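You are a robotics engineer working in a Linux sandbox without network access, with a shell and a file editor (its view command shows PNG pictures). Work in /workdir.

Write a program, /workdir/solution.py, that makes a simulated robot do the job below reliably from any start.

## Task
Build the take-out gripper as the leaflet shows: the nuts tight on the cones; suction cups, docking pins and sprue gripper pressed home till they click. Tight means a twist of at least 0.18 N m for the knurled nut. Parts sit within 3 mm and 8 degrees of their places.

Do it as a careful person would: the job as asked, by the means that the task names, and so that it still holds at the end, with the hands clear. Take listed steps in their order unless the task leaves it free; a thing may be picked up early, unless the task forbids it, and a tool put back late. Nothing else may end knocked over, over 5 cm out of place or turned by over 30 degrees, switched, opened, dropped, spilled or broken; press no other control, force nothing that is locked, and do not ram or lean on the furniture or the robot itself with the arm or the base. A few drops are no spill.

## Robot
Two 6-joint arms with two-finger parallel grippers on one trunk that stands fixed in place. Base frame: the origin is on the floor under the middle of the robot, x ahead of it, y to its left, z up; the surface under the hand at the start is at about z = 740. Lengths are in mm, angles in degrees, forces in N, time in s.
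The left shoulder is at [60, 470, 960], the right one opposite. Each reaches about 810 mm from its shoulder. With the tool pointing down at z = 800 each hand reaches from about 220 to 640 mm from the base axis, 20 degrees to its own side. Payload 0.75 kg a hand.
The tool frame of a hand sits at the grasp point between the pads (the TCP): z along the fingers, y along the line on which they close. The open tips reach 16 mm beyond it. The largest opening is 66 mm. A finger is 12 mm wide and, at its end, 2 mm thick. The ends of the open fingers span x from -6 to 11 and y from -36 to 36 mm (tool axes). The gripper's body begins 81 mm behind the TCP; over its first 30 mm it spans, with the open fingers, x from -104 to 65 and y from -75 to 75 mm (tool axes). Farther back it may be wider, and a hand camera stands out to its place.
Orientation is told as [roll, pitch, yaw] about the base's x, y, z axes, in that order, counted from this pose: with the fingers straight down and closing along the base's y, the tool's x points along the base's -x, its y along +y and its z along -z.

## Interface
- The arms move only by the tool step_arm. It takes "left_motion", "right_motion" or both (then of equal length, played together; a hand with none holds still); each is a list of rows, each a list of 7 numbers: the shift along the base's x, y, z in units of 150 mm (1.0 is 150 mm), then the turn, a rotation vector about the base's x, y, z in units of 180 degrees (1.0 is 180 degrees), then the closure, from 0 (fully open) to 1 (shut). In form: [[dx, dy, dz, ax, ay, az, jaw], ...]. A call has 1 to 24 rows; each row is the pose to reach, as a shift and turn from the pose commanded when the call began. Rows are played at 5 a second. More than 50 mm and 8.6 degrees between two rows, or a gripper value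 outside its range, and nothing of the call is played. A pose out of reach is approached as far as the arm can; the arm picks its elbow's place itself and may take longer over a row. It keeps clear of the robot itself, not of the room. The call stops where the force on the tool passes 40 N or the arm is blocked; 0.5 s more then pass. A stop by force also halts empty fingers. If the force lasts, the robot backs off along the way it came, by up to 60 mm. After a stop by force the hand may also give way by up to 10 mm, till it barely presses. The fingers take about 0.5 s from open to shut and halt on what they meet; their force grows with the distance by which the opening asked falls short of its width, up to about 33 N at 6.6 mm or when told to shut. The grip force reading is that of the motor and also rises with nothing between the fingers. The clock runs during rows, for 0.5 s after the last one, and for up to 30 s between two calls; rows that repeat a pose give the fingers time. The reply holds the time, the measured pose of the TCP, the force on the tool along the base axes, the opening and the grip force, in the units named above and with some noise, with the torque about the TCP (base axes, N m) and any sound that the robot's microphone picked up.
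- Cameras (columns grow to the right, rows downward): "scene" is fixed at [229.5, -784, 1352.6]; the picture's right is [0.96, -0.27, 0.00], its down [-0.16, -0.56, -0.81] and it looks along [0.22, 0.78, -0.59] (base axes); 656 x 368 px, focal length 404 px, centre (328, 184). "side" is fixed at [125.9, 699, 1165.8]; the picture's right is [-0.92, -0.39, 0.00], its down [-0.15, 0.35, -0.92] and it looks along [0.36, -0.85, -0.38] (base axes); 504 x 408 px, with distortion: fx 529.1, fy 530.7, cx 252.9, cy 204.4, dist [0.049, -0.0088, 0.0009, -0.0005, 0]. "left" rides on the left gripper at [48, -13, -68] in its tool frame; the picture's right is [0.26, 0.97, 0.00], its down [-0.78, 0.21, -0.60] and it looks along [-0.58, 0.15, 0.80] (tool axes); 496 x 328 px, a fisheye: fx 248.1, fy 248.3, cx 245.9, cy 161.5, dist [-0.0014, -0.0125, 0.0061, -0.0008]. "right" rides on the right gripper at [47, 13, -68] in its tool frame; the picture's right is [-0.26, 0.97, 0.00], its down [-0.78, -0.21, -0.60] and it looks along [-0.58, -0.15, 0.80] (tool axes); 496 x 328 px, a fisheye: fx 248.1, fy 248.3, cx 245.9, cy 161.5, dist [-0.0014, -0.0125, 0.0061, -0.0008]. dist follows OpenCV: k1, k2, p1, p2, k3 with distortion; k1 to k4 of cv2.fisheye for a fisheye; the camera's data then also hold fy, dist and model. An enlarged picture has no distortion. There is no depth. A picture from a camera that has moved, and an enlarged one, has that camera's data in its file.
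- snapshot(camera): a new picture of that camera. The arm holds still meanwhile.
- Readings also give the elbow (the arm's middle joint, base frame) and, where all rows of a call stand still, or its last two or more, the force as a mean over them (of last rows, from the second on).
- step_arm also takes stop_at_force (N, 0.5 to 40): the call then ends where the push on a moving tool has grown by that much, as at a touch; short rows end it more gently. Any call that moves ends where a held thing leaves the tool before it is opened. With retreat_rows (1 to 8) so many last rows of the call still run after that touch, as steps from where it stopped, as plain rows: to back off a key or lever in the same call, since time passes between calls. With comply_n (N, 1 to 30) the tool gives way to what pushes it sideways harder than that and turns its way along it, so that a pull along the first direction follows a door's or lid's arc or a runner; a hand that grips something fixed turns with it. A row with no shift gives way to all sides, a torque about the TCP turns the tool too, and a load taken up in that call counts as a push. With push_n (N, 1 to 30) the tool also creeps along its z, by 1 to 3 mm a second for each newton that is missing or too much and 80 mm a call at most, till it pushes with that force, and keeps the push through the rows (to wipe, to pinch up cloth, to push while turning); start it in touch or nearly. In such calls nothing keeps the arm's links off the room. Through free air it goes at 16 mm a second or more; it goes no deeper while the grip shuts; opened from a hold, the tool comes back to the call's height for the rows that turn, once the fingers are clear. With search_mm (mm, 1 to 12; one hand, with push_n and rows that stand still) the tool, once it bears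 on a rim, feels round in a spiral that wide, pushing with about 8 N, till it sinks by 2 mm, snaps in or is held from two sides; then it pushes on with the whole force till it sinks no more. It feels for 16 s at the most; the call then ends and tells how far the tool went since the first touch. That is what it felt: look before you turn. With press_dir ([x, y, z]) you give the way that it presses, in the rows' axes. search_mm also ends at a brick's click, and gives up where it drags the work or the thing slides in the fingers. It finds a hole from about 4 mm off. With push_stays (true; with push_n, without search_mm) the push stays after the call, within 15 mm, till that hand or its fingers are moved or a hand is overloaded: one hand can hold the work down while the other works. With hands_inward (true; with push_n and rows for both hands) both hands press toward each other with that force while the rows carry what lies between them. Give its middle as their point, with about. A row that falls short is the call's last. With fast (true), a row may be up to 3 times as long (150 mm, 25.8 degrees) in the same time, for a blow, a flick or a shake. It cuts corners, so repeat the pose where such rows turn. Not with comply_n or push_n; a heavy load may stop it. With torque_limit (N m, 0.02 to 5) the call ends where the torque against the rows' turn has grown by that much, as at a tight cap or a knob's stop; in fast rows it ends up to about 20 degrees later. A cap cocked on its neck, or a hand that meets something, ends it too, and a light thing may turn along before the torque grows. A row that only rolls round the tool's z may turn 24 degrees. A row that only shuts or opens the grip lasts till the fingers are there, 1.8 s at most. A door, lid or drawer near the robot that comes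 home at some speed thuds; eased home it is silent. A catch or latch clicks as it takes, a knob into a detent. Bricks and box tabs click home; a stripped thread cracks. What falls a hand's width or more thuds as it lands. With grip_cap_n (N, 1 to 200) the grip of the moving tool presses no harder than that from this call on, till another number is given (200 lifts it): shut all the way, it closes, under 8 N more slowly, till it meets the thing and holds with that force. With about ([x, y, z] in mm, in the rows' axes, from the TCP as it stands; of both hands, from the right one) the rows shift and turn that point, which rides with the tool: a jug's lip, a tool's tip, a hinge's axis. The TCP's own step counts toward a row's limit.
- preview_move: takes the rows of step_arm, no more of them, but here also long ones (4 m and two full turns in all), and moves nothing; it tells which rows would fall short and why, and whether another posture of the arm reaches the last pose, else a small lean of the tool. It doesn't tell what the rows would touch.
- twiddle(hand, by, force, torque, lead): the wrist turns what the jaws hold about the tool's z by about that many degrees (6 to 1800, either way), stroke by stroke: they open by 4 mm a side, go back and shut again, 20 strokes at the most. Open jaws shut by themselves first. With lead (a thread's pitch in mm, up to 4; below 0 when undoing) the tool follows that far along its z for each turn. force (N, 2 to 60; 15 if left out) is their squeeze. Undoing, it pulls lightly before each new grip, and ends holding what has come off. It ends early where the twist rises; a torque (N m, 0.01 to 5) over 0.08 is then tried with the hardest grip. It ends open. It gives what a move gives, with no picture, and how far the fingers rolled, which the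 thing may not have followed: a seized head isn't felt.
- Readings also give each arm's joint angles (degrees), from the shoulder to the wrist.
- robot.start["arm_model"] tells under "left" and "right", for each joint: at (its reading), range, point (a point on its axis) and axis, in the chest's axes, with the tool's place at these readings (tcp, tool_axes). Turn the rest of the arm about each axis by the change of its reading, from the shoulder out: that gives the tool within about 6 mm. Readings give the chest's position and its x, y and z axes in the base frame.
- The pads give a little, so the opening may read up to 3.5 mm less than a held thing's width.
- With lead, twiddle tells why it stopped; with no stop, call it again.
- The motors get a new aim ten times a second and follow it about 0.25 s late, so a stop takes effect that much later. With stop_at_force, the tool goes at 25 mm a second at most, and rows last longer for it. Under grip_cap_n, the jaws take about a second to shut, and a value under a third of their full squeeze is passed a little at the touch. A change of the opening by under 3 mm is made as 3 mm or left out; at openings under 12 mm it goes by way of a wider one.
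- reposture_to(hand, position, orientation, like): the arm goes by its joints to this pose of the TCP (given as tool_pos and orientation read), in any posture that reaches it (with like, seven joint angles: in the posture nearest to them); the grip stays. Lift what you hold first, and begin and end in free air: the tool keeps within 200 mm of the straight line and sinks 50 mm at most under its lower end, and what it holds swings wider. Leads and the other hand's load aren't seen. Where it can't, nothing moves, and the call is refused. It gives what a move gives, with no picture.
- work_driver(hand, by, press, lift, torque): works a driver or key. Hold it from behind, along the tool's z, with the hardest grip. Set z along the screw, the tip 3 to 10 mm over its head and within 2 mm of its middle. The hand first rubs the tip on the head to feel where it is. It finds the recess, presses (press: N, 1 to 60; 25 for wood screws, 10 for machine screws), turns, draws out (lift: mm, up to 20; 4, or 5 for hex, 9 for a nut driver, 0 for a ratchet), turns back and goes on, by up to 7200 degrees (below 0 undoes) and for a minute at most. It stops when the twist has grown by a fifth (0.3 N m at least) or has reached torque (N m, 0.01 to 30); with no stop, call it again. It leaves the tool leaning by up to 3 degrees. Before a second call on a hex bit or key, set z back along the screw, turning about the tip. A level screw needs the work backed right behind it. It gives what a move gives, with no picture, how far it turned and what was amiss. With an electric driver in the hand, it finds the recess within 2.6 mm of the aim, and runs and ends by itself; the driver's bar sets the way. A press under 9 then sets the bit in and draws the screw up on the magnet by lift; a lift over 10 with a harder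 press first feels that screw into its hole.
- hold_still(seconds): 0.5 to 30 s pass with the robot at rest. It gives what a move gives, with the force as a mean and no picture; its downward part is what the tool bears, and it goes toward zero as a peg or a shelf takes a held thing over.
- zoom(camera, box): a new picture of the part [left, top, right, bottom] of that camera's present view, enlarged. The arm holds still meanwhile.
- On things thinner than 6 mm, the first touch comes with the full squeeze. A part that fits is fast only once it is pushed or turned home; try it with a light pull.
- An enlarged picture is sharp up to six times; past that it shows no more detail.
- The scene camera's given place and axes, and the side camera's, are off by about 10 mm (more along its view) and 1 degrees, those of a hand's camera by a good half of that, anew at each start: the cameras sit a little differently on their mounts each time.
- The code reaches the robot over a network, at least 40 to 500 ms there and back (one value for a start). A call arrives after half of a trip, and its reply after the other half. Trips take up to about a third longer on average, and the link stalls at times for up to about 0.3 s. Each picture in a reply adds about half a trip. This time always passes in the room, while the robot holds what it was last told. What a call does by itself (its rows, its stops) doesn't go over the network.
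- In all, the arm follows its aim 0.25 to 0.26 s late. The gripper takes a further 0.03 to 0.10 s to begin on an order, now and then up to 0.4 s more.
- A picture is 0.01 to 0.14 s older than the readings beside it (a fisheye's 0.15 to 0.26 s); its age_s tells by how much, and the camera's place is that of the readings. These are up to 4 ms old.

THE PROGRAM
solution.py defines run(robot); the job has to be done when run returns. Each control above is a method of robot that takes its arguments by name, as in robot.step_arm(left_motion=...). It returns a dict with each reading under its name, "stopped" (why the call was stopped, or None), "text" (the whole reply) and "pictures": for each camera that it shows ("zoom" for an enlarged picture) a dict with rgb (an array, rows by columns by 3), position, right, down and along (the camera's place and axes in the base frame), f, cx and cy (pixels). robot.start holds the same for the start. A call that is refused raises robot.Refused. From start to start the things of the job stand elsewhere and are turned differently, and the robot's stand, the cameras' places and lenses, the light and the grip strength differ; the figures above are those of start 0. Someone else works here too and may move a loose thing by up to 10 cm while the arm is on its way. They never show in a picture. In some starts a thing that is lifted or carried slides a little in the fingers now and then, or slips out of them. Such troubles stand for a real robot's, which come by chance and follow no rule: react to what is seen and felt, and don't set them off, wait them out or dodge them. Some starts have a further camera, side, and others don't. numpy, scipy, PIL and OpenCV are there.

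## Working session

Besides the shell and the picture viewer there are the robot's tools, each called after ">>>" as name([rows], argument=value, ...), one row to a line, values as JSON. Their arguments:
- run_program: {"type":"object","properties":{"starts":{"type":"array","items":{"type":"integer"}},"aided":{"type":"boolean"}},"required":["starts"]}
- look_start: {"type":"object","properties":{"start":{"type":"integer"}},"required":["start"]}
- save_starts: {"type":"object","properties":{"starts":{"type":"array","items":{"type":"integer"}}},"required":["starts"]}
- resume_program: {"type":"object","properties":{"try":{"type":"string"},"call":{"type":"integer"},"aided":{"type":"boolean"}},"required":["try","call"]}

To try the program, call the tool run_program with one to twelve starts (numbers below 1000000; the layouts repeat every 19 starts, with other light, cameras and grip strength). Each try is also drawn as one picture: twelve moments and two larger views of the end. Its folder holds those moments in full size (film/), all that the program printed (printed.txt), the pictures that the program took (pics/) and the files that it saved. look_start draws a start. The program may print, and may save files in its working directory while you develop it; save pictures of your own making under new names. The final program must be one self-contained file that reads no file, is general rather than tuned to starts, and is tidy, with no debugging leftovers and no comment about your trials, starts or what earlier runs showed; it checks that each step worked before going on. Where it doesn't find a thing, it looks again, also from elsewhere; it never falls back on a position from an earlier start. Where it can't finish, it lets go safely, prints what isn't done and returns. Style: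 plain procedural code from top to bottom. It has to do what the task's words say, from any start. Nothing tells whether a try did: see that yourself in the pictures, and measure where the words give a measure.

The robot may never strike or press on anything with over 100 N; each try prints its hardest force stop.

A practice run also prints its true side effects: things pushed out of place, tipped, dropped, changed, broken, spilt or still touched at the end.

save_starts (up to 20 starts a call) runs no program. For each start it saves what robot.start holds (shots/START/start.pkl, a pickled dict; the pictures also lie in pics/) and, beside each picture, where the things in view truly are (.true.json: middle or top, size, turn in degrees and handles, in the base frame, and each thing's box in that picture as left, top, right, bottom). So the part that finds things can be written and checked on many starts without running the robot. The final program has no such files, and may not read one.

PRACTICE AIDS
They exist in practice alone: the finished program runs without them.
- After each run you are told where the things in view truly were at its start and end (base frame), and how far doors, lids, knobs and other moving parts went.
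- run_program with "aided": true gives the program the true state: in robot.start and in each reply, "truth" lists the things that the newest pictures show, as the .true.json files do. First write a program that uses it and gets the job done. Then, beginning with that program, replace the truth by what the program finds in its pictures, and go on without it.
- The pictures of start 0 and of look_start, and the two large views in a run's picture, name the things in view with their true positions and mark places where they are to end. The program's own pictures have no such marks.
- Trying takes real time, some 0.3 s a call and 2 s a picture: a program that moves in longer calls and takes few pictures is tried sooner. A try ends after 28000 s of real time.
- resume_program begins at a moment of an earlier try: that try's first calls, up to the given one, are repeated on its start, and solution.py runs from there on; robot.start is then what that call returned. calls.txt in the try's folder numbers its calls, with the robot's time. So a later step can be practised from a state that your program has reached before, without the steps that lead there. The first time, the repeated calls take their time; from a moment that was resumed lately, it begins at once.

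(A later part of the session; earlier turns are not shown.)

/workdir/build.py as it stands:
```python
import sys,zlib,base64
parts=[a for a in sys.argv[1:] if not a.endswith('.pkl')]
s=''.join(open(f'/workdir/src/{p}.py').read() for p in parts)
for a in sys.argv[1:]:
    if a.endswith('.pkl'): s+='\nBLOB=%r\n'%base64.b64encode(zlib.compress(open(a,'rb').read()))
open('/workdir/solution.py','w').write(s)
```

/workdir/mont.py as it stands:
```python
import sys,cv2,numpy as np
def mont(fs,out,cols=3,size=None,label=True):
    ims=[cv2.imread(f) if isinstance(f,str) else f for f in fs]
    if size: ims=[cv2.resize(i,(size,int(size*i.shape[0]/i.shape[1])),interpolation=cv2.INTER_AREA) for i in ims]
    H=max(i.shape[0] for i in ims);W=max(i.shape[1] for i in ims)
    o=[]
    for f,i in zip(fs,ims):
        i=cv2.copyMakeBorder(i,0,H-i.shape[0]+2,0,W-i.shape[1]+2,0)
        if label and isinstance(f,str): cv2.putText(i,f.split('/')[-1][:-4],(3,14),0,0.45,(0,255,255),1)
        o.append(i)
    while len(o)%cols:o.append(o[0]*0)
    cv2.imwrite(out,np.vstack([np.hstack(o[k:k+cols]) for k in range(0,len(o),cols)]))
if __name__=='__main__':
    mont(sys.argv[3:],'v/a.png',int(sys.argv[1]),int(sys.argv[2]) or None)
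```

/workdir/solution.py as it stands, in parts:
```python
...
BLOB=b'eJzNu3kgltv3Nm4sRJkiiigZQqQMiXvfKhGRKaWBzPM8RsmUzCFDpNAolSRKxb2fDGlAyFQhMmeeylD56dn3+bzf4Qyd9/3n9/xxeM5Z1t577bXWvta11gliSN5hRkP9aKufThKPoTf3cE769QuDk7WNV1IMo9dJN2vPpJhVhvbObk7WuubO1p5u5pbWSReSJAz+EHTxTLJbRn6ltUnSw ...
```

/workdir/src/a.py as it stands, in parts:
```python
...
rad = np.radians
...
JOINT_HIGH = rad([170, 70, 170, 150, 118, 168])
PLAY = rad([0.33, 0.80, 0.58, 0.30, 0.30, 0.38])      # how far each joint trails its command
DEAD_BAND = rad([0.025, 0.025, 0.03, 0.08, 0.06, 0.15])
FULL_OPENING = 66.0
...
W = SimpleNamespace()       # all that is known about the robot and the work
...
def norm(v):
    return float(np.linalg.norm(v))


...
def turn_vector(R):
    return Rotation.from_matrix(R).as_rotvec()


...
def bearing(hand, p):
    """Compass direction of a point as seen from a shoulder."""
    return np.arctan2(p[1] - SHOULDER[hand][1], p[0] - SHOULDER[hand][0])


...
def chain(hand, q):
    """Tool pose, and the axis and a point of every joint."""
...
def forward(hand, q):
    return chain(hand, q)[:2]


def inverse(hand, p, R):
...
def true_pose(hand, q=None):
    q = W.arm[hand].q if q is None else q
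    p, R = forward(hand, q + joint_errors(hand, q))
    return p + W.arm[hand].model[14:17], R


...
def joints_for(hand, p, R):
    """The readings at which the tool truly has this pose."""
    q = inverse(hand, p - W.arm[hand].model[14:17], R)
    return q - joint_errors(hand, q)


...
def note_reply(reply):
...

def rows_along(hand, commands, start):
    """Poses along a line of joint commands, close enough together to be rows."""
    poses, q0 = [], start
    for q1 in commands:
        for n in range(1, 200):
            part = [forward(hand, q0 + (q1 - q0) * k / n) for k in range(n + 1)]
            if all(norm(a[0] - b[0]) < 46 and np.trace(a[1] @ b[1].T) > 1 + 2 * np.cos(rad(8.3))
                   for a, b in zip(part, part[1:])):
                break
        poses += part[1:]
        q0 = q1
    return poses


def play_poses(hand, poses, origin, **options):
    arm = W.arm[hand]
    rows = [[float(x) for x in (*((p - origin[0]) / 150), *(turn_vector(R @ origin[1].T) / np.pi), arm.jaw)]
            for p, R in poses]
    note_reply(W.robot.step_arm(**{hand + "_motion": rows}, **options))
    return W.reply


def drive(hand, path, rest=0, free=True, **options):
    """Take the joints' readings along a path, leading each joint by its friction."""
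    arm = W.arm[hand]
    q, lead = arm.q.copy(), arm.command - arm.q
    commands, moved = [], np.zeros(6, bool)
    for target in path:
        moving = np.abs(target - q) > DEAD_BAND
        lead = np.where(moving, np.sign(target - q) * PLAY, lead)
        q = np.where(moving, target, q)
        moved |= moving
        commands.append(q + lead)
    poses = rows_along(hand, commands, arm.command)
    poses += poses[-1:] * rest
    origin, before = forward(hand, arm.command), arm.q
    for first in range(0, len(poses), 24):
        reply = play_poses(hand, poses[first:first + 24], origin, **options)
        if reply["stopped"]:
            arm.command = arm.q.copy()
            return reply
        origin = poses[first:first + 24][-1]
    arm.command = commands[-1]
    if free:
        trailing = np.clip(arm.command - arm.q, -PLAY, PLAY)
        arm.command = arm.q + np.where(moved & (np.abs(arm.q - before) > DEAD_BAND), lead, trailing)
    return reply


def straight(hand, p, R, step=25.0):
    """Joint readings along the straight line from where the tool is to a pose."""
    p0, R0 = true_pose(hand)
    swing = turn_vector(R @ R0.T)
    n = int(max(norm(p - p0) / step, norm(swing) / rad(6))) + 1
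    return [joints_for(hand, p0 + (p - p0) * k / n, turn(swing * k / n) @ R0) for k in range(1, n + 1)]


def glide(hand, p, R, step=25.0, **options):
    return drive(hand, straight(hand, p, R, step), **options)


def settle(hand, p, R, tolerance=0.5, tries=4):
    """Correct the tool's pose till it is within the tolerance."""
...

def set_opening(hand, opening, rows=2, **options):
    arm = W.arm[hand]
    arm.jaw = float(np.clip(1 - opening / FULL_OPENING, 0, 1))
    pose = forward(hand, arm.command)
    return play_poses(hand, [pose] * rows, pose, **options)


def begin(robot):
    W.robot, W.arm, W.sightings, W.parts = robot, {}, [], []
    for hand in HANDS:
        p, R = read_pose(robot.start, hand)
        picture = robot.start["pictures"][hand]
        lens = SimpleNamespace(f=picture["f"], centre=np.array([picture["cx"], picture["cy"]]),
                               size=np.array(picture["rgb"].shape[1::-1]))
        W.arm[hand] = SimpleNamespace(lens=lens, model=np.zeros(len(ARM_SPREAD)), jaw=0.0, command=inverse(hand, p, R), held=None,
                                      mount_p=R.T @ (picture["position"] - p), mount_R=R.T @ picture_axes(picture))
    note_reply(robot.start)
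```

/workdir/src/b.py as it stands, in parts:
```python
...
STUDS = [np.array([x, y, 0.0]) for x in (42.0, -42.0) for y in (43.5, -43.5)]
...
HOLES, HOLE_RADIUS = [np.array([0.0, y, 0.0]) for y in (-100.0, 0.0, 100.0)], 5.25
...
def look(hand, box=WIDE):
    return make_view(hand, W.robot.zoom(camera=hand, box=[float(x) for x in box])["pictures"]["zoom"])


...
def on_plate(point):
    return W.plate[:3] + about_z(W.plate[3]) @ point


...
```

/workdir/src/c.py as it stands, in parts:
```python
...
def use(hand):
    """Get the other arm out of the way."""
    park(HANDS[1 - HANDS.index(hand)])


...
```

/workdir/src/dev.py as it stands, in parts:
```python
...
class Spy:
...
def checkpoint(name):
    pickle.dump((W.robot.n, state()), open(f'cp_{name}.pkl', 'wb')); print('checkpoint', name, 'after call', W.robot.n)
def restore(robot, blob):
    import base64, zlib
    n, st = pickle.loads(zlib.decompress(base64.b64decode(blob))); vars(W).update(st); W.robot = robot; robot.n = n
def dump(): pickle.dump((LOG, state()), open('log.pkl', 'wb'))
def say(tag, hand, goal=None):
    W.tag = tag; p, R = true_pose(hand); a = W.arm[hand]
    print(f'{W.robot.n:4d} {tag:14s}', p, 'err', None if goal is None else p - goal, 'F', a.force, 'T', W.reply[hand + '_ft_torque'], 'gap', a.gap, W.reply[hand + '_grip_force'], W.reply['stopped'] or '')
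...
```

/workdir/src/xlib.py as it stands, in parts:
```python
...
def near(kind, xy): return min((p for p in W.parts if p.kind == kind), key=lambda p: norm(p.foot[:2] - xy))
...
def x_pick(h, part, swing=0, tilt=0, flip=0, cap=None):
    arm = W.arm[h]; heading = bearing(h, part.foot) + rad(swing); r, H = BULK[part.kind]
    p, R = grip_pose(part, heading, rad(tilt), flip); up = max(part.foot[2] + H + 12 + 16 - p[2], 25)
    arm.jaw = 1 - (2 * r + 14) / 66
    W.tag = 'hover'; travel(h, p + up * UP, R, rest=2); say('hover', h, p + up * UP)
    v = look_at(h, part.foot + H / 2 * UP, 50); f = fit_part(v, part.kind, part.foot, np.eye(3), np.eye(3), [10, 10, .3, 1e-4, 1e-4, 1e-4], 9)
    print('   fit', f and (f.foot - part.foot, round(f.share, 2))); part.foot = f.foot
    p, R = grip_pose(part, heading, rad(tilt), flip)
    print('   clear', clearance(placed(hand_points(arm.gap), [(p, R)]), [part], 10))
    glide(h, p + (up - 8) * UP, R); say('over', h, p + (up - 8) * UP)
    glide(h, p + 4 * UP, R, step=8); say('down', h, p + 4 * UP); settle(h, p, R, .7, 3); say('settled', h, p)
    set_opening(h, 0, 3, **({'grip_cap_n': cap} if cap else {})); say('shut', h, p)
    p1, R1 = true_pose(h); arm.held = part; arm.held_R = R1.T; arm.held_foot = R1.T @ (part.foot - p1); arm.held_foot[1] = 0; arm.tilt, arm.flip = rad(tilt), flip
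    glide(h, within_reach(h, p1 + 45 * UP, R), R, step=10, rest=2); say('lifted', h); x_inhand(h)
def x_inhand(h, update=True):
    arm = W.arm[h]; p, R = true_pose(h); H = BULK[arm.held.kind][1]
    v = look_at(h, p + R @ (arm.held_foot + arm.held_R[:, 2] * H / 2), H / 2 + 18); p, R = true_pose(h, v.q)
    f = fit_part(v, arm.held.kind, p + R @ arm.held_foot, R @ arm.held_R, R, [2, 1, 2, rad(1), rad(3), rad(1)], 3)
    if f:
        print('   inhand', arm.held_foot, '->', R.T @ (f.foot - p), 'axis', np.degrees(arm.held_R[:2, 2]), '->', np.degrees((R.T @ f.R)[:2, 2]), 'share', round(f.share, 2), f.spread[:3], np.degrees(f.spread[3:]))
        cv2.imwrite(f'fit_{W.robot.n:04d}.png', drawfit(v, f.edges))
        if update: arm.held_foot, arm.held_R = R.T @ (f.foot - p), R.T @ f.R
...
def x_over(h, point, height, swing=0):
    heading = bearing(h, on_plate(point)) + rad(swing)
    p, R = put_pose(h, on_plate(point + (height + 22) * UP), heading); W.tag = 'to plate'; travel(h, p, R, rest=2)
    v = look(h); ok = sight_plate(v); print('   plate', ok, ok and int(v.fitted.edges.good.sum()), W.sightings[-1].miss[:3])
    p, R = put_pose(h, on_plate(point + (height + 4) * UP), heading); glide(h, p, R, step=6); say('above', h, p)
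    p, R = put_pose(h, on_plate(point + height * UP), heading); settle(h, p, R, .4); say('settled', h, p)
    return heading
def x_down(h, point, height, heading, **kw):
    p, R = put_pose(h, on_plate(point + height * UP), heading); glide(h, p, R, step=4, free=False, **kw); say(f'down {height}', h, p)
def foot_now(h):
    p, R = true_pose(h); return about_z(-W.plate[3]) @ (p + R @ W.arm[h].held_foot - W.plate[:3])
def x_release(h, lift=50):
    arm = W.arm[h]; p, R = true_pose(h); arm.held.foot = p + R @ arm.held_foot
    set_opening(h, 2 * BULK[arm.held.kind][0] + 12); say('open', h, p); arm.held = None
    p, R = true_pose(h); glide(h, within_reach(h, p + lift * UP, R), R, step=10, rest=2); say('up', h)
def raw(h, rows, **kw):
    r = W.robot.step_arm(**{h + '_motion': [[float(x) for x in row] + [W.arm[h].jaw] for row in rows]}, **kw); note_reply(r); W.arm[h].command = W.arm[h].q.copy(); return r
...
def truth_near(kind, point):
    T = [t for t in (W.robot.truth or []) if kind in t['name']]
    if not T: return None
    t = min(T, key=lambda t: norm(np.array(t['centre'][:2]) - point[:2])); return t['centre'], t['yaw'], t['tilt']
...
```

>>> resume_program(try="006_start10", call=69, aided=true)

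```text
start 10: the program ran to its end; ended at 337 s after 69 calls; force stops 0; side effects: tg nut is still touched; picture: runs/007_start10/film.png
truly, at the start (base frame, mm): stand-off cone middle [277.0, 316.0, 751.0], turned -45.0 degrees; stand-off cone middle [283.0, 205.0, 751.0], turned -106.0 degrees; stand-off cone middle [375.0, 267.0, 751.0], turned -99.0 degrees; stand-off cone middle [263.0, 133.0, 751.0], turned 142.0 degrees; knurled nut middle [430.0, 172.0, 747.0], turned 158.0 degrees; suction cup middle [397.0, -183.0, 753.0], turned -32.0 degrees; knurled nut middle [470.0, -8.0, 747.0], turned -168.0 degrees; suction cup middle [236.0, -360.0, 753.0], turned 75.0 degrees; knurled nut middle [204.0, -36.0, 747.0], turned -51.0 degrees; suction cup middle [352.0, -261.0, 753.0], turned 160.0 degrees; knurled nut middle [458.0, 42.0, 747.0], turned -130.0 degrees; suction cup middle [473.0, -114.0, 753.0], turned -31.0 degrees; docking pin middle [220.0, -90.0, 786.0], turned -90.0 degrees; docking pin middle [220.0, -150.0, 786.0], turned -90.0 degrees; sprue gripper middle [207.0, 20.0, 780.0], turned -160.0 degrees; leaflet middle [639.0, 46.0, 873.0], turned -82.0 degrees
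truly, at the end (base frame, mm): stand-off cone middle [277.0, 316.0, 751.0], turned -45.0 degrees; stand-off cone middle [313.0, 34.0, 801.0], turned -101.0 degrees; stand-off cone middle [375.0, 267.0, 751.0], turned -99.0 degrees; stand-off cone middle [263.0, 133.0, 751.0], turned 142.0 degrees; knurled nut middle [313.0, 33.0, 819.0], turned 125.0 degrees; suction cup middle [397.0, -183.0, 753.0], turned -32.0 degrees; knurled nut middle [470.0, -8.0, 747.0], turned -168.0 degrees; suction cup middle [236.0, -360.0, 753.0], turned 75.0 degrees; knurled nut middle [204.0, -36.0, 747.0], turned -51.0 degrees; suction cup middle [352.0, -261.0, 753.0], turned 160.0 degrees; knurled nut middle [458.0, 42.0, 747.0], turned -130.0 degrees; suction cup middle [473.0, -114.0, 753.0], turned -31.0 degrees; docking pin middle [220.0, -90.0, 786.0], turned -90.0 degrees; docking pin middle [220.0, -150.0, 786.0], turned -90.0 degrees; sprue gripper middle [207.0, 20.0, 780.0], turned -160.0 degrees; leaflet middle [639.0, 46.0, 873.0], turned -82.0 degrees
rr None F [ 3.9 -6.1  0.7] T [-0.36, -0.09, 0.11] gap 24.8 32.4 
[-41.51  44.97  26.34] 118.95869707330644
 111 open           [315.65  29.05 834.55] err None F [ 2.99 -5.34 -2.18] T [-0.07, 0.01, 0.03] gap 36.0 0.1 
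   nut at [ 0.32  0.59 25.56] 0.61 ([313.0, 33.0, 823.0], -72.0, 0)
 114 back           [317.68  29.44 834.66] err [-0.57  0.51  0.72] F [ 0.3 -2.4 -2.2] T [-0.05, -0.01, -0.03] gap 36.0 0.1 
 115 shut           [318.55  29.21 834.86] err None F [ 3.93 -5.51 -0.22] T [0.16, 0.12, -0.04] gap 25.5 32.8 
 117 turned         [317.98  28.32 833.83] err None F [ 3.8 -4.1  0. ] T [-0.04, 0.03, 0.13] gap 25.9 32.9 
[-41.71  45.15  25.51] 118.4853899895343
 118 open           [311.62  24.59 833.81] err None F [ 2.74 -4.68 -1.  ] T [0.07, -0.01, 0.04] gap 36.0 0.1 
   nut at [-0.18  0.64 24.11] 0.48 ([313.0, 33.0, 822.0], 63.0, 0)
 121 back           [319.2   28.5  831.99] err [ 0.96 -0.43 -0.49] F [ 3.5 -4.5 -1.2] T [-0.01, -0.02, -0.07] gap 36.0 0.0 
 122 shut           [318.3   28.46 832.06] err None F [ 2.27 -2.92 -0.33] T [-0.1, -0.05, -0.01] gap 25.5 32.8 
 124 turned         [319.65  28.47 831.17] err None F [ 2.3 -1.9  6.9] T [-0.16, 0.1, 0.11] gap 25.2 33.0 
[-40.23  45.23  22.84] 118.83425513594484
 125 open           [318.03  29.98 828.24] err None F [ 0.43 -0.85  1.94] T [-0.01, -0.08, -0.01] gap 36.0 0.0 
   nut at [ 0.35  0.9  23.95] 0.55 ([313.0, 33.0, 821.0], -175.0, 0)
 128 back           [317.54  29.13 832.43] err [-0.7   0.2   0.11] F [ 3.2 -4.9 -1. ] T [0.02, 0.05, -0.05] gap 36.0 0.1 
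 129 shut           [318.44  29.29 832.28] err None F [ 3.39 -4.99 -0.69] T [0.08, -0.17, -0.02] gap 24.8 32.8 
 131 turned         [317.97  28.28 831.2 ] err None F [ 3.2 -2.2  7.6] T [-0.19, -0.08, 0.13] gap 24.8 33.3 
[-41.9   45.11  22.88] 118.88437812956894
 132 open           [310.25  26.4  828.86] err None F [ 0.98 -1.04  2.31] T [0.05, -0.01, 0.05] gap 36.0 0.0 
   nut at [ 0.45  0.85 23.13] 0.52 ([313.0, 33.0, 820.0], -36.0, 0)
 135 back           [318.4   28.8  831.36] err [ 0.16 -0.13 -0.14] F [ 3.7 -5.2 -1.6] T [0.03, 0.06, -0.01] gap 36.0 0.0 
 136 shut           [318.56  28.87 831.37] err None F [ 3.59 -5.77 -0.46] T [0.01, 0.13, -0.04] gap 25.5 33.1 
 138 turned         [320.18  28.94 831.63] err None F [ 2.3 -1.5  3.4] T [-0.16, 0.08, -0.15] gap 24.8 33.7 stopped in row 8 (left hand): the torque grew by the amount asked; the commanded pose is now the measured one
[-39.84  45.68  23.29] 105.81785398084128
checkpoint tight after call 138
```

```bash
cd /workdir; head -42 runs/007_start10/printed.txt | cut -c1-190; grep -c . runs/007_start10/texts.txt; grep -i -E "click|sound|heard|micro" runs/007_start10/texts.txt | cut -c1-300
```

```text
  70 down 31        [318.75  27.76 839.29] err [-0.13  0.   -0.08] F [-0.7  5.1  2.2] T [0.09, 0.05, 0.07] gap 25.9 32.6 
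[-42.14  43.47  30.92]
  71 down 28        [318.87  27.91 839.27] err [-0.    0.16  2.9 ] F [ 2.  -2.4 10.9] T [0.08, 0.26, 0.1] gap 25.9 33.0 
[-41.96  43.59  30.9 ]
  72 down 25        [318.87  27.75 839.24] err [-0.   -0.    5.87] F [-3.9  8.4  9.1] T [-0.02, 0.19, 0.09] gap 25.9 33.2 
[-41.91  43.42  30.87]
   inhand [ 0.66 -0.46 18.39] -> [ 0.58 -0.35 18.82] axis [0.05 0.32] -> [-0.87  0.11] share 0.55 [0.07 0.03 0.08] [0.31 0.81 1.  ]
([313.0, 33.0, 828.0], 138.0, 0)
  74 turned         [317.91  28.26 839.2 ] err None F [-2.6  5.3  0. ] T [-0.14, -0.1, 0.06] gap 25.9 33.1 
[-42.68  44.35  30.83]
   inhand [ 0.66 -0.46 18.39] -> [ 0.65 -0.43 19.09] axis [0.05 0.32] -> [-1.99  0.28] share 0.53 [0.06 0.03 0.08] [0.5  0.84 1.  ]
([313.0, 33.0, 827.0], 18.0, 0)
  76 open           [317.74  28.05 839.14] err None F [-1.77  2.21  0.6 ] T [0.06, 0.02, 0.04] gap 35.7 0.1 
   nut at [-0.01  0.7  30.53] 0.65 ([313.0, 33.0, 827.0], 18.0, 0)
  79 back           [315.14  31.9  837.88] err [-3.11  2.97 -1.02] F [-1.5  1.4 -1.9] T [-0.07, -0.02, -0.06] gap 36.0 0.5 
  80 shut           [319.81  30.82 839.01] err None F [ 1.36 -2.21 -0.43] T [-0.09, -0.2, -0.08] gap 24.8 32.9 
  82 turned         [316.19  28.31 838.47] err None F [-5.4  7.5  4.9] T [-0.09, 0.12, 0.12] gap 24.8 32.8 
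[-44.28  44.72  30.12] 120.16897674642424
  83 open           [316.73  27.61 836.89] err None F [-3.27  5.34  1.39] T [0.04, -0.02, 0.04] gap 36.0 0.0 
   nut at [-0.21  0.75 29.48] 0.71 ([313.0, 33.0, 826.0], 145.0, 0)
  86 back           [324.11  30.67 836.59] err [ 5.86  1.74 -1.27] F [ 2.6 -4.3 -0.7] T [-0.01, 0.04, -0.04] gap 36.0 0.1 
  87 shut           [320.39  32.12 836.05] err None F [ 0.69 -1.52  0.03] T [0.14, 0.17, -0.07] gap 25.5 34.0 
  89 turned         [314.36  28.21 835.88] err None F [ 3.4 -3.5 -0.6] T [-0.24, -0.07, 0.08] gap 25.5 32.9 
[-45.52  44.73  27.54] 118.57624333504684
  90 open           [312.38  29.26 835.06] err None F [ 2.87 -4.76 -2.24] T [-0.06, 0.01, 0.04] gap 35.7 0.2 
   nut at [-0.26  0.71 27.76] 0.56 ([313.0, 33.0, 825.0], -99.0, 0)
  93 back           [317.86  29.11 835.47] err [-0.38  0.18 -0.66] F [ 3.1 -3.9 -1.5] T [-0.1, 0.01, -0.06] gap 35.7 0.1 
  94 shut           [318.67  29.53 835.66] err None F [ 2.93 -3.78 -0.79] T [0.1, -0.06, -0.07] gap 24.8 32.9 
  96 turned         [317.83  28.22 835.28] err None F [ 2.5 -1.7 -0.2] T [-0.27, -0.15, 0.05] gap 24.8 33.3 
[-41.96  44.99  26.95] 118.58986688723861
  97 open           [315.85  27.05 835.02] err None F [ 2.53 -4.53 -1.11] T [0.05, 0.07, -0.02] gap 36.0 0.0 
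   nut at [-0.18  0.75 27.15] 0.61 ([313.0, 33.0, 825.0], 36.0, 0)
 100 back           [317.64  28.56 835.62] err [-0.61 -0.37  0.1 ] F [ 4.1 -5.7 -2.1] T [0.03, 0.06, -0.02] gap 36.0 0.0 
 101 shut           [318.13  28.51 835.67] err None F [ 3.67 -5.87 -0.4 ] T [0.02, 0.13, -0.04] gap 25.9 33.2 
 103 turned         [318.91  28.22 834.41] err None F [ 1.5 -3.2  7.8] T [-0.06, 0.05, 0.1] gap 26.2 33.2 
[-41.01  44.96  26.08] 119.42423525619687
 104 open           [318.63  29.12 832.42] err None F [ 0.6  -1.27  2.44] T [0.1, 0.0, 0.05] gap 36.0 0.1 
   nut at [-0.37  0.7  26.24] 0.47 ([313.0, 33.0, 824.0], 162.0, 0)
 107 back           [319.51  29.13 834.57] err [ 1.27  0.2  -0.04] F [ 3.2 -6.4 -1.6] T [0.02, 0.03, -0.03] gap 36.0 0.1 
 108 shut           [318.61  29.1  835.04] err None F [ 2.72 -4.31 -0.3 ] T [0.0, 0.18, -0.07] gap 24.8 32.9 
 110 turned         [318.37  28.34 834.68] err None F [ 3.9 -6.1  0.7] T [-0.36, -0.09, 0.11] gap 24.8 32.4 
[-41.51  44.97  26.34] 118.95869707330644
69
```

```bash
cd /workdir; python3 - <<'E'
s=open('/workdir/src/a.py').read()
s=s.replace('''PLAY = rad([0.33, 0.80, 0.58, 0.30, 0.30, 0.38])      # how far each joint trails its command
''','''PLAY = rad([0.25, 0.70, 0.48, 0.25, 0.22, 0.35])      # how far friction lets each joint trail its command
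''')
a=s.index('def drive(');b=s.index('def straight(')
s=s[:a]+'''def learn_friction(arm, before, way):
    """Each joint rests at its command less a bias and, against the way it came, its play; track both."""
    swept = np.abs(arm.q - before)
    arm.doubt[:, 0, 0] += (0.015 * swept[:3].sum() + rad(0.03)) ** 2
    arm.doubt[:, 1, 1] += rad(0.015) ** 2
    lag = arm.command - arm.q
    for j in range(6):
        h = np.array([1.0, way[j]])
        surprise = lag[j] - h @ arm.friction[j]
        if way[j] and (swept[j] > rad(0.1) or surprise * way[j] > rad(0.15)):
            noise = rad(0.2 if swept[j] > rad(4) else 0.09) ** 2
            gain = arm.doubt[j] @ h / (h @ arm.doubt[j] @ h + noise)
            arm.friction[j] += gain * surprise
            arm.doubt[j] -= np.outer(gain, h @ arm.doubt[j])
    arm.friction[:, 1] = np.clip(arm.friction[:, 1], 0.4 * PLAY, 2 * PLAY)


def resync(arm):
    """After a stop the commanded pose is the measured one."""
    arm.command = arm.q.copy()
    arm.doubt[:, 0, 0] += rad(0.2) ** 2


def drive(hand, path, rest=0, free=True, **options):
    """Take the joints' readings along a path, leading each joint by its friction."""
    arm = W.arm[hand]
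    before, q, way, commands = arm.q, arm.q, np.zeros(6), [arm.command]
    for target in path:
        moving = np.abs(target - q) > DEAD_BAND
        way, q = np.where(moving, np.sign(target - q), way), np.where(moving, target, q)
        commands.append(np.where(moving, q + arm.friction[:, 0] + way * arm.friction[:, 1], commands[-1]))
    poses = rows_along(hand, commands)
    poses += poses[-1:] * rest
    origin = forward(hand, arm.command)
    for first in range(0, len(poses), 24):
        reply = play_poses(hand, poses[first:first + 24], origin, **options)
        if reply["stopped"]:
            resync(arm)
            return reply
        origin = poses[first:first + 24][-1]
    arm.command = commands[-1]
    if free:
        learn_friction(arm, before, way)
    return reply


'''+s[b:]
s=s.replace('''def rows_along(hand, commands, start):
    """Poses along a line of joint commands, close enough together to be rows."""
    poses, q0 = [], start
    for q1 in commands:
''','''def rows_along(hand, commands):
    """Poses along a line of joint commands, close enough together to be rows."""
    poses = []
    for q0, q1 in zip(commands, commands[1:]):
''').replace('''        poses += part[1:]
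        q0 = q1
''','''        poses += part[1:]
''')
s=s.replace("command=inverse(hand, p, R), held=None,","command=inverse(hand, p, R), held=None,\n                                      friction=np.column_stack([0 * PLAY, PLAY]),\n                                      doubt=np.array([np.diag([rad(0.5), 0.25 * play]) ** 2 for play in PLAY]),")
s=s.replace('''def set_opening(''','''def aim(hand, p, R, point, tolerance=0.45, tries=5):
    """Bring a point of the tool over its place by small turns of the wrist, whose play matters least."""
    for _ in range(tries):
        q = W.arm[hand].q.copy()
        here, axes = true_pose(hand)
        miss = (p + R @ point - here - axes @ point)[:2]
        if norm(miss) < tolerance:
            return
        _, _, joints, pivots = chain(hand, q)
        J = np.cross(joints, here + axes @ point - pivots)[:, :2].T
        step = np.linalg.solve(J[:, 3:5].T @ J[:, 3:5] + 100 * np.eye(2), J[:, 3:5].T @ miss)
        q[3:5] += step
        if norm(turn_vector(true_pose(hand, q)[1] @ R.T)[:2]) > rad(1.2):
            q = joints_for(hand, p, R)
        drive(hand, [q], rest=1)


def set_opening(''')
open('/workdir/src/a.py','w').write(s)
E
cat > src/x2.py <<'E'
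def run(robot):
    robot = Spy(robot)
    try:
        restore(robot, BLOB); h = 'left'; S = STUDS[2]; C = on_plate(S); arm = W.arm[h]; hd = bearing(h, C)
        for a in W.arm.values():
            a.friction = np.column_stack([0 * PLAY, PLAY]); a.doubt = np.array([np.diag([rad(0.5), 0.25 * play]) ** 2 for play in PLAY])
        W.tag = 'twist'; tot = 0
        for step in [0, 1, 1, 1, 1, 1, 1, 2, 2, 2, 4, 4, 8, 8]:
            tot += step; r = raw(h, [[0, 0, 0, 0, 0, -step / 180]] * 3); print(tot, r['left_joint angles'][-1], r['left_ft_torque'], r['left_finger_gap'], r['stopped'])
        x_inhand(h, False); print(truth_near('nut', C))
        x_release(h); checkpoint('nut')
        h = 'right'; use(h)
        note_reply(robot.reposture_to(hand=h, position=[300., -400., 930.], orientation=[0., 0., 0.])); W.arm[h].command = inverse(h, np.array([300., -400, 930]), np.diag([-1., 1, -1])); print(np.degrees(W.arm[h].command - W.arm[h].q))
        for kind, xy, T, top, depth in (('cup', (352, -261), S, 56.25, 14), ('pin', (220, -150), HOLES[0], 0, 13), ('sprue', (207, 20), HOLES[1], 0, 12)):
            x_pick(h, near(kind, xy))
            hd = x_over(h, T, top + 3); x_inhand(h, False); checkpoint(kind + '_over')
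            for dz in (-2, -6, -10, -14, -18, -22, -26, -32, -38):
                x_down(h, T, top + dz, hd); print('       ', foot_now(h) - T, [l for l in W.reply['text'].split('\n') if not l.startswith(('left', 'right', 'chest', 'time'))])
                if 'click' in W.reply['text'] or W.reply['stopped']: break
            x_inhand(h, False); print(truth_near(kind, on_plate(T)))
            x_down(h, T, foot_now(h)[2] + .5, hd); x_release(h, 70); look(h); print(truth_near(kind, on_plate(T)))
    except Exception: print_exc(file=sys.stdout)
    finally: dump()
E
python3 - <<'E'
s=open('/workdir/src/xlib.py').read()
s=s.replace("settle(h, p, R, .4); say('settled', h, p)\n    return heading","glide(h, p, R, step=2); say('close', h, p); aim(h, p, R, W.arm[h].held_foot); say('aimed', h, p); print('       ', foot_now(h) - point, np.degrees(W.arm[h].friction.T.ravel()))\n    return heading").replace("settle(h, p, R, .7, 3)","settle(h, p, R, 1.3, 3)")
open('/workdir/src/xlib.py','w').write(s)
E
python3 build.py a b c dev xlib x2 runs/007_start10/cp_tight.pkl; python3 -c "import solution"; tail -3 runs/007_start10/calls.txt
```

```text
136 327.5 s step_arm
137 333.8 s step_arm
138 337.1 s step_arm
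```

>>> resume_program(try="007_start10", call=138, aided=true)

```text
start 10: the program ran to its end; ended at 548 s after 117 calls; force stops 0; side effects: none; picture: runs/008_start10/film.png
truly, at the start (base frame, mm): stand-off cone middle [277.0, 316.0, 751.0], turned -45.0 degrees; stand-off cone middle [283.0, 205.0, 751.0], turned -106.0 degrees; stand-off cone middle [375.0, 267.0, 751.0], turned -99.0 degrees; stand-off cone middle [263.0, 133.0, 751.0], turned 142.0 degrees; knurled nut middle [430.0, 172.0, 747.0], turned 158.0 degrees; suction cup middle [397.0, -183.0, 753.0], turned -32.0 degrees; knurled nut middle [470.0, -8.0, 747.0], turned -168.0 degrees; suction cup middle [236.0, -360.0, 753.0], turned 75.0 degrees; knurled nut middle [204.0, -36.0, 747.0], turned -51.0 degrees; suction cup middle [352.0, -261.0, 753.0], turned 160.0 degrees; knurled nut middle [458.0, 42.0, 747.0], turned -130.0 degrees; suction cup middle [473.0, -114.0, 753.0], turned -31.0 degrees; docking pin middle [220.0, -90.0, 786.0], turned -90.0 degrees; docking pin middle [220.0, -150.0, 786.0], turned -90.0 degrees; sprue gripper middle [207.0, 20.0, 780.0], turned -160.0 degrees; leaflet middle [639.0, 46.0, 873.0], turned -82.0 degrees
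truly, at the end (base frame, mm): stand-off cone middle [277.0, 316.0, 751.0], turned -45.0 degrees; stand-off cone middle [313.0, 34.0, 801.0], turned -102.0 degrees; stand-off cone middle [375.0, 267.0, 751.0], turned -99.0 degrees; stand-off cone middle [263.0, 133.0, 751.0], turned 142.0 degrees; knurled nut middle [313.0, 33.0, 819.0], turned 121.0 degrees; suction cup middle [397.0, -183.0, 753.0], turned -32.0 degrees; knurled nut middle [470.0, -8.0, 747.0], turned -168.0 degrees; suction cup middle [236.0, -360.0, 753.0], turned 75.0 degrees; knurled nut middle [204.0, -36.0, 747.0], turned -51.0 degrees; suction cup middle [313.0, 34.0, 849.0], turned -169.0 degrees; knurled nut middle [458.0, 42.0, 747.0], turned -130.0 degrees; suction cup middle [473.0, -114.0, 753.0], turned -31.0 degrees; docking pin middle [220.0, -90.0, 786.0], turned -90.0 degrees; docking pin middle [355.0, -110.0, 823.0], turned -98.0 degrees; sprue gripper middle [331.0, -59.0, 801.0], turned -33.0 degrees; leaflet middle [639.0, 46.0, 873.0], turned -82.0 degrees
57.2  -53.19 833.98] err [ -4.41 -37.87 -36.82] F [-4.1 -3.4  4.6] T [-0.15, 0.19, -0.06] gap 7.3 32.8 
 240 aimed          [364.48 -11.73 873.17] err [2.87 3.59 2.36] F [ 5.7  7.9 -0.5] T [-0.04, 0.03, -0.06] gap 7.3 32.9 
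        [3.39 4.06 5.35] [-10.33  24.5   -9.63  -0.91 -13.67   1.73   0.4    1.4    0.96   0.15   0.28   0.29]
   inhand [-0.93  1.65 77.87] -> [ 2.64  1.57 78.63] axis [ 1.29 -0.56] -> [-0.7  -0.43] share 0.19 [1.23 0.06 1.93] [0.28 2.67 1.  ]
checkpoint sprue_over after call 241
 242 down -2        [360.2  -16.09 867.21] err [-1.4  -0.78  1.41] F [ 5.7  8.8 -1. ] T [-0.02, 0.01, 0.08] gap 7.3 32.9 
        [-1.37 -0.73 -0.59] []
 243 down -6        [362.36 -22.84 853.37] err [ 0.75 -7.53 -8.44] F [3.6 4.1 0.8] T [-0.02, -0.04, -0.02] gap 7.3 33.3 
        [  0.92  -7.4  -14.44] []
 244 down -10       [358.64 -28.57 845.5 ] err [ -2.97 -13.25 -12.31] F [-0.5 -6.5 -2.4] T [0.08, -0.11, 0.11] gap 7.3 33.1 
        [ -4.08 -14.57 -22.27] []
 245 down -14       [358.14 -28.76 847.12] err [ -3.47 -13.45  -6.68] F [-3.  -7.3 -1. ] T [-0.01, -0.01, 0.11] gap 7.3 32.2 
        [ -4.43 -14.53 -20.65] []
 246 down -18       [356.13 -31.87 839.32] err [ -5.48 -16.56 -10.49] F [-1.5 -5.7 -1.5] T [-0.07, -0.01, 0.14] gap 7.3 32.8 
        [ -6.65 -18.14 -28.44] []
 247 down -22       [355.71 -32.32 839.92] err [ -5.9  -17.    -5.89] F [-2.9 -8.   1.3] T [-0.1, 0.05, 0.13] gap 7.3 33.4 
        [ -6.49 -18.15 -27.86] []
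 248 down -26       [355.18 -33.03 836.6 ] err [ -6.43 -17.72  -5.21] F [-2.3 -9.2  0.7] T [-0.08, -0.05, 0.14] gap 7.3 33.4 
        [ -7.15 -18.76 -31.18] []
 249 down -32       [354.72 -33.79 831.55] err [ -6.89 -18.48  -4.26] F [-2.2 -8.   1.9] T [-0.12, 0.03, 0.1] gap 7.3 32.5 
        [ -7.37 -19.35 -36.24] []
 250 down -38       [353.21 -36.22 827.93] err [ -8.4  -20.9   -1.88] F [-2.6 -8.7  4.3] T [-0.31, 0.1, 0.07] gap 7.3 32.8 
        [ -9.09 -21.82 -39.86] []
   inhand [-0.93  1.65 77.87] -> [ 2.36  0.81 78.59] axis [ 1.29 -0.56] -> [-0.55 -0.16] share 0.2 [1.25 0.06 1.93] [0.29 2.68 1.  ]
([331.0, -55.0, 810.0], -126.0, 68)
 252 down -39.359870737631695 [353.38 -36.29 825.86] err [ -8.23 -20.98  -2.59] F [-3.3 -9.1  2.3] T [-0.16, 0.05, 0.09] gap 7.3 33.4 
 253 open           [345.39 -29.45 823.84] err [-7.99  6.84 -2.02] F [-3.21 -6.48  0.83] T [0.03, -0.03, 0.06] gap 34.3 0.0 
 254 up             [356.58 -14.45 918.92] err None F [-3.84 -5.38 -0.88] T [0.04, -0.06, 0.0] gap 34.3 0.1 
([331.0, -59.0, 801.0], -33.0, 90)
```

```bash
cd /workdir; R=runs/008_start10; head -102 $R/printed.txt | cut -c1-170 | grep -v '^ *\[.*\[\]$'; grep -i -E "click|sound|heard|micro|short" $R/texts.txt | cut -c1-400
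```

```text
0 -105.7 [-0.23, 0.03, -0.14] 24.8 None
1 -105.7 [-0.09, -0.15, 0.17] 24.8 None
2 -106.5 [-0.07, -0.16, 0.37] 24.8 None
3 -106.8 [-0.25, -0.06, 0.36] 24.8 None
4 -108.1 [-0.27, -0.17, 0.42] 24.8 None
5 -108.9 [-0.2, 0.0, 0.4] 24.8 None
6 -110.3 [0.01, -0.04, 0.33] 24.8 None
8 -112.2 [-0.02, 0.01, 0.33] 24.8 None
10 -113.7 [0.04, -0.07, 0.35] 25.2 None
12 -115.3 [-0.25, 0.08, 0.34] 25.2 None
16 -120.0 [0.07, 0.1, 0.25] 24.8 None
20 -122.8 [0.04, 0.02, 0.59] 24.8 None
28 -131.4 [0.13, 0.06, 0.32] 23.8 None
36 -138.8 [0.26, -0.09, 0.51] 23.4 None
   inhand [ 0.66 -0.46 18.39] -> [ 0.04  0.25 18.14] axis [0.05 0.32] -> [0.1  0.18] share 0.08 [1.18 0.06 0.91] [0.75 2.99 1.  ]
([313.0, 34.0, 819.0], 121.0, 0)
 154 open           [322.53  31.01 827.48] err [-2.99  4.55 -3.49] F [ 3.04 -5.11 -1.49] T [-0.08, -0.04, 0.03] gap 38.5 0.1 
 155 up             [319.31  34.29 876.94] err None F [ 0.29 -0.53 -2.32] T [-0.09, 0.01, 0.03] gap 38.5 0.0 
checkpoint nut after call 155
[ 0.21  0.07 -1.11  0.01 -0.01  0.01]
 159 hover          [ 347.05 -263.19  787.61] err [-4.95 -2.19 -6.39] F [-2.59 -1.38  0.7 ] T [-0.03, 0.02, -0.03] gap 42.0 0.0 
   fit (array([ 4.43, -4.19,  0.71]), np.float64(0.65))
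   clear [20.71]
 161 over           [ 356.32 -265.62  786.32] err [-0.11 -0.43 -0.39] F [-3.4 -0.8  1.2] T [-0.02, 0.04, -0.06] gap 42.0 0.1 
 162 down           [ 356.39 -266.33  769.89] err [-0.04 -1.14 -0.83] F [ 2.1 -0.6  1.6] T [-0.02, 0.03, 0.01] gap 42.0 0.1 
 163 settled        [ 357.32 -264.54  766.18] err [ 0.88  0.66 -0.53] F [-1.8 -2.7  2.4] T [0.0, -0.03, 0.08] gap 42.0 0.0 
 164 shut           [ 358.29 -262.6   765.78] err [ 1.86  2.6  -0.93] F [-0.79 -0.41  0.86] T [-0.06, 0.02, -0.02] gap 21.3 33.2 
 165 lifted         [ 358.19 -263.09  811.81] err None F [-0.04 -0.54 -3.07] T [0.04, -0.02, -0.05] gap 21.3 32.6 
   inhand [ 3.22  0.   25.04] -> [ 1.43 -0.31 23.23] axis [-0.47  0.19] -> [ 0.12 -0.52] share 0.31 [0.13 0.06 0.22] [0.36 0.46 1.  ]
   plate True 143 [-0.25  0.52 -0.09]
 169 above          [321.53  29.2  876.32] err [ 3.22 -0.37 -0.16] F [-0.7 -0.7  1.3] T [-0.01, -0.01, -0.06] gap 21.3 32.5 
 170 close          [321.22  28.39 871.11] err [ 2.91 -1.18 -1.37] F [0.4 2.1 1.5] T [-0.05, 0.02, 0.05] gap 21.3 32.9 
 173 aimed          [318.59  29.43 868.74] err [ 0.28 -0.14 -3.74] F [1.  1.1 5.6] T [-0.14, 0.06, 0.02] gap 21.3 32.4 
        [ 0.05 -0.03 55.5 ] [-0.02 -1.15 -0.85  0.34  0.    0.07  0.25  0.6   0.36  0.28  0.13  0.29]
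   inhand [ 1.43 -0.31 23.23] -> [ 1.63 -0.12 23.06] axis [ 0.12 -0.52] -> [-0.13 -1.09] share 0.35 [0.13 0.04 0.21] [0.27 0.45 1.  ]
checkpoint cup_over after call 174
 175 down 54.25     [318.41  29.39 868.56] err [ 0.1  -0.17  1.07] F [ 0.1 -0.1  4.1] T [-0.12, 0.11, 0.06] gap 21.3 33.0 
 176 down 50.25     [318.68  29.6  867.99] err [0.38 0.03 4.5 ] F [-0.1 -1.9  7.8] T [-0.06, 0.0, 0.03] gap 21.3 32.6 
 177 down 46.25     [318.68  29.51 867.41] err [ 0.38 -0.06  7.93] F [ 0.2 -0.4 11.6] T [-0.25, 0.12, 0.03] gap 21.3 33.7 
 178 down 42.25     [318.96  29.71 861.39] err [0.66 0.14 5.91] F [-0.6 -4.1  6.2] T [-0.17, 0.06, 0.01] gap 25.5 33.1 
 179 down 38.25     [319.05  29.52 860.64] err [ 0.74 -0.05  9.15] F [ 0.4 -1.7 14. ] T [-0.23, 0.12, -0.04] gap 25.5 33.8 
 180 down 34.25     [319.05  29.62 860.64] err [ 0.74  0.05 13.15] F [-3.7 -8.2 14.4] T [-0.25, 0.12, 0.0] gap 25.5 33.1 
 181 down 30.25     [318.95  29.2  859.91] err [ 0.64 -0.36 16.43] F [-2.3 -6.5 18.6] T [-0.24, 0.09, 0.04] gap 25.5 32.9 
        [ 0.66 -0.28 46.67] ['heard: snap']
 182 down 24.25     [319.12  29.12 859.68] err [ 0.81 -0.45 22.2 ] F [ -3.5 -10.7  22.9] T [-0.36, 0.13, 0.0] gap 25.5 33.0 
 183 down 18.25     [319.3   29.04 859.54] err [ 1.   -0.53 28.05] F [ -5.8 -13.7  27.1] T [-0.33, 0.09, 0.01] gap 25.5 33.1 
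   inhand [ 1.43 -0.31 23.23] -> [ 2.79  0.86 21.38] axis [ 0.12 -0.52] -> [0.33 1.39] share 0.7 [0.05 0.03 0.08] [0.15 0.15 1.  ]
([313.0, 34.0, 849.0], -169.0, 2)
 185 down 46.783509230735035 [319.07  28.76 859.52] err [ 0.76 -0.8  -0.5 ] F [-2.4 -9.  -0.6] T [0.15, 0.15, 0.19] gap 25.5 32.6 
 186 open           [316.92  30.94 859.51] err [-2.15  2.17 -0.01] F [-2.32 -5.4   0.02] T [0.03, 0.01, -0.02] gap 40.2 0.0 
 187 up             [316.67  30.82 928.52] err None F [-3.61 -7.25 -1.35] T [-0.01, -0.05, 0.02] gap 40.2 0.1 
([313.0, 34.0, 849.0], -169.0, 0)
 189 hover          [ 222.36 -147.7   862.36] err [2.36 2.3  4.36] F [ 1.57  3.18 -1.32] T [-0.07, 0.0, -0.01] gap 30.4 0.0 
   fit (array([ 4.77, -5.78, -0.34]), np.float64(0.66))
   clear [24.65]
 191 over           [ 223.82 -155.19  850.63] err [-0.95  0.59  0.97] F [0.6 1.3 2.7] T [0.01, 0.02, -0.04] gap 30.4 0.0 
 192 down           [ 223.77 -154.38  803.84] err [-1.    1.39 -0.82] F [-0.4  0.8  1.3] T [-0.03, -0.04, -0.04] gap 30.4 0.0 
 194 settled        [ 225.3  -155.51  800.63] err [ 0.53  0.26 -0.04] F [ 0.3  0.2 -2.6] T [-0.05, 0.01, 0.02] gap 30.4 0.1 
 195 shut           [ 225.25 -154.79  801.45] err [0.48 0.99 0.79] F [ 1.19  0.37 -0.64] T [-0.07, 0.01, 0.04] gap 15.0 33.4 
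 196 lifted         [ 224.04 -155.93  845.78] err None F [-0.46 -0.05 -3.98] T [0.04, -0.05, -0.03] gap 15.0 33.1 
   inhand [ 1.26  0.   54.79] -> [ 0.8   1.16 55.51] axis [-0.17 -0.32] -> [-0.01 -0.18] share 0.68 [0.14 0.03 0.2 ] [0.06 0.17 1.  ]
   plate True 141 [ 0.34 -0.76  0.17]
 200 above          [ 360.39 -114.16  854.8 ] err [-1.26  1.37  2.36] F [ 0.7 -0.3  0.5] T [-0.04, 0.0, 0.03] gap 15.0 32.9 
 201 close          [ 361.12 -115.48  848.55] err [-0.52  0.05  0.11] F [0.  0.3 0. ] T [-0.01, 0.05, 0.0] gap 15.0 32.2 
 203 aimed          [ 361.5  -115.9   847.33] err [-0.14 -0.37 -1.11] F [-0.3  0.7  0.2] T [0.0, 0.0, 0.04] gap 15.0 33.3 
        [-0.18 -0.36  1.89] [-0.11 -1.26 -0.21  0.12 -0.29 -0.05  0.27  0.61  0.34  0.19  0.1   0.16]
   inhand [ 0.8   1.16 55.51] -> [ 0.7   1.16 55.8 ] axis [-0.01 -0.18] -> [-0.14 -0.27] share 0.67 [0.16 0.04 0.22] [0.07 0.19 1.  ]
checkpoint pin_over after call 204
 205 down -2        [ 361.11 -115.57  843.63] err [-0.53 -0.03  0.19] F [ 1.5 -0.9  2.7] T [-0.07, -0.01, 0.05] gap 15.0 33.3 
 206 down -6        [ 361.86 -114.83  842.05] err [0.22 0.7  2.6 ] F [-3.4 -3.4  4.5] T [-0.12, 0.18, 0.0] gap 15.0 32.8 
 207 down -10       [ 361.72 -114.71  839.13] err [0.07 0.82 3.69] F [ 0.7 -0.1  4.2] T [-0.09, 0.03, -0.01] gap 15.0 33.1 
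 208 down -14       [ 362.37 -114.23  837.8 ] err [0.73 1.3  6.36] F [-4.  -4.9  7.8] T [-0.11, 0.06, -0.01] gap 15.0 32.7 
 209 down -18       [ 363.67 -112.98  837.13] err [2.03 2.55 9.69] F [-1.3 -1.  11.3] T [-0.13, 0.13, -0.05] gap 15.0 33.2 
 210 down -22       [ 364.33 -112.62  836.58] err [ 2.68  2.91 13.14] F [-2.2 -4.4 17.2] T [-0.09, 0.11, 0.02] gap 15.0 32.7 
 211 down -26       [ 364.69 -111.93  835.96] err [ 3.04  3.6  16.52] F [-4.8 -4.9 19.8] T [-0.06, 0.07, 0.07] gap 15.0 32.8 
 212 down -32       [ 365.66 -110.82  831.42] err [ 4.02  4.72 17.98] F [-3.  -2.6 20.8] T [-0.09, 0.1, 0.0] gap 15.0 32.5 
 213 down -38       [ 366.34 -110.21  825.56] err [ 4.69  5.32 18.12] F [-2.9 -2.6 19.8] T [-0.16, 0.03, 0.01] gap 15.4 32.8 
   inhand [ 0.8   1.16 55.51] -> [ 9.26  0.6  47.58] axis [-0.01 -0.18] -> [-9.03  0.28] share 0.57 [0.25 0.03 0.34] [0.17 0.35 0.99]
([358.0, -106.0, 823.0], -99.0, 8)
 215 down -19.358940755799722 [ 363.19 -113.18  825.83] err [ 1.55  2.35 -0.26] F [-1.8 -1.3 -1.5] T [0.19, -0.14, -0.03] gap 15.0 33.5 
 216 open           [ 361.31 -115.18  826.05] err [-1.88 -2.    0.22] F [-2.03 -2.06  0.31] T [0.03, -0.06, 0.0] gap 28.0 0.1 
 217 up             [ 361.11 -116.21  894.37] err None F [ 0.53 -0.05 -2.67] T [0.07, 0.0, 0.03] gap 28.0 0.0 
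([355.0, -110.0, 823.0], -98.0, 1)
 219 hover          [204.3   20.83 849.17] err [-2.7   0.83  0.17] F [-0.22  0.23  1.35] T [-0.02, -0.01, 0.01] gap 36.0 0.1 
   fit (array([ 5.9 , -4.68, -0.31]), np.float64(0.55))
181 down 34.25 t=410.8 step_arm {'right_motion': (5, [0.0007, 0.0002, -0.0267, -0.0, -0.0, -0.0002, 1.0])} stopped=None | heard: snap
222 over t=479.1 step_arm {'right_motion': (8, [-0.0536, 0.0145, -0.3887, 0.0001, 0.0008, 0.0023, 0.4545])} stopped=None | right hand out of reach, approached as far as the arm can: row 4 (row 4: the arm would meet the robot's body; short by 6.0 mm and 0.0 degrees)
223 down t=480.3 step_arm {'right_motion': (2, [-0.0132, -0.0066, -0.1774, -0.0014, -0.0002, 0.0008, 0.4545])} stopped=None | right hand out of reach, approached as far as the arm can: row 1 (row 1: the arm would meet the robot's body; short by 27.0 mm and 0.0 degrees)
224 down t=481.5 step_arm {'right_motion': (2, [-0.0096, -0.0084, -0.1146, -0.0007, -0.0002, 0.0005, 0.4545])} stopped=None | right hand out of reach, approached as far as the arm can: row 1 (row 1: the arm would meet the robot's body; short by 17.0 mm and 0.0 degrees)
225 down t=482.8 step_arm {'right_motion': (2, [-0.0087, -0.01, -0.0975, -0.0003, -0.0003, 0.0004, 0.4545])} stopped=None | right hand out of reach, approached as far as the arm can: row 1 (row 1: the arm would meet the robot's body; short by 15.0 mm and 0.0 degrees)
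229 to plate t=490.2 step_arm {'right_motion': (12, [1.0134, -0.2546, -0.084, -0.0179, 0.0053, -0.0933, 1.0])} stopped=None | right hand out of reach, approached as far as the arm can: row 5 (row 5: the arm is stretched; short by 31.0 mm and 3.0 degrees)
```

```bash
cd /workdir; R=runs/008_start10; ls $R/fit*; python3 mont.py 4 340 $R/fit_0166.png $R/fit_0174.png $R/fit_0184.png $R/fit_0197.png  $R/fit_0204.png $R/fit_0214.png $R/fit_0153.png $R/fit_0228.png
```

```text
runs/008_start10/fit_0153.png
runs/008_start10/fit_0166.png
runs/008_start10/fit_0174.png
runs/008_start10/fit_0184.png
runs/008_start10/fit_0197.png
runs/008_start10/fit_0204.png
runs/008_start10/fit_0214.png
runs/008_start10/fit_0228.png
runs/008_start10/fit_0241.png
runs/008_start10/fit_0251.png
```

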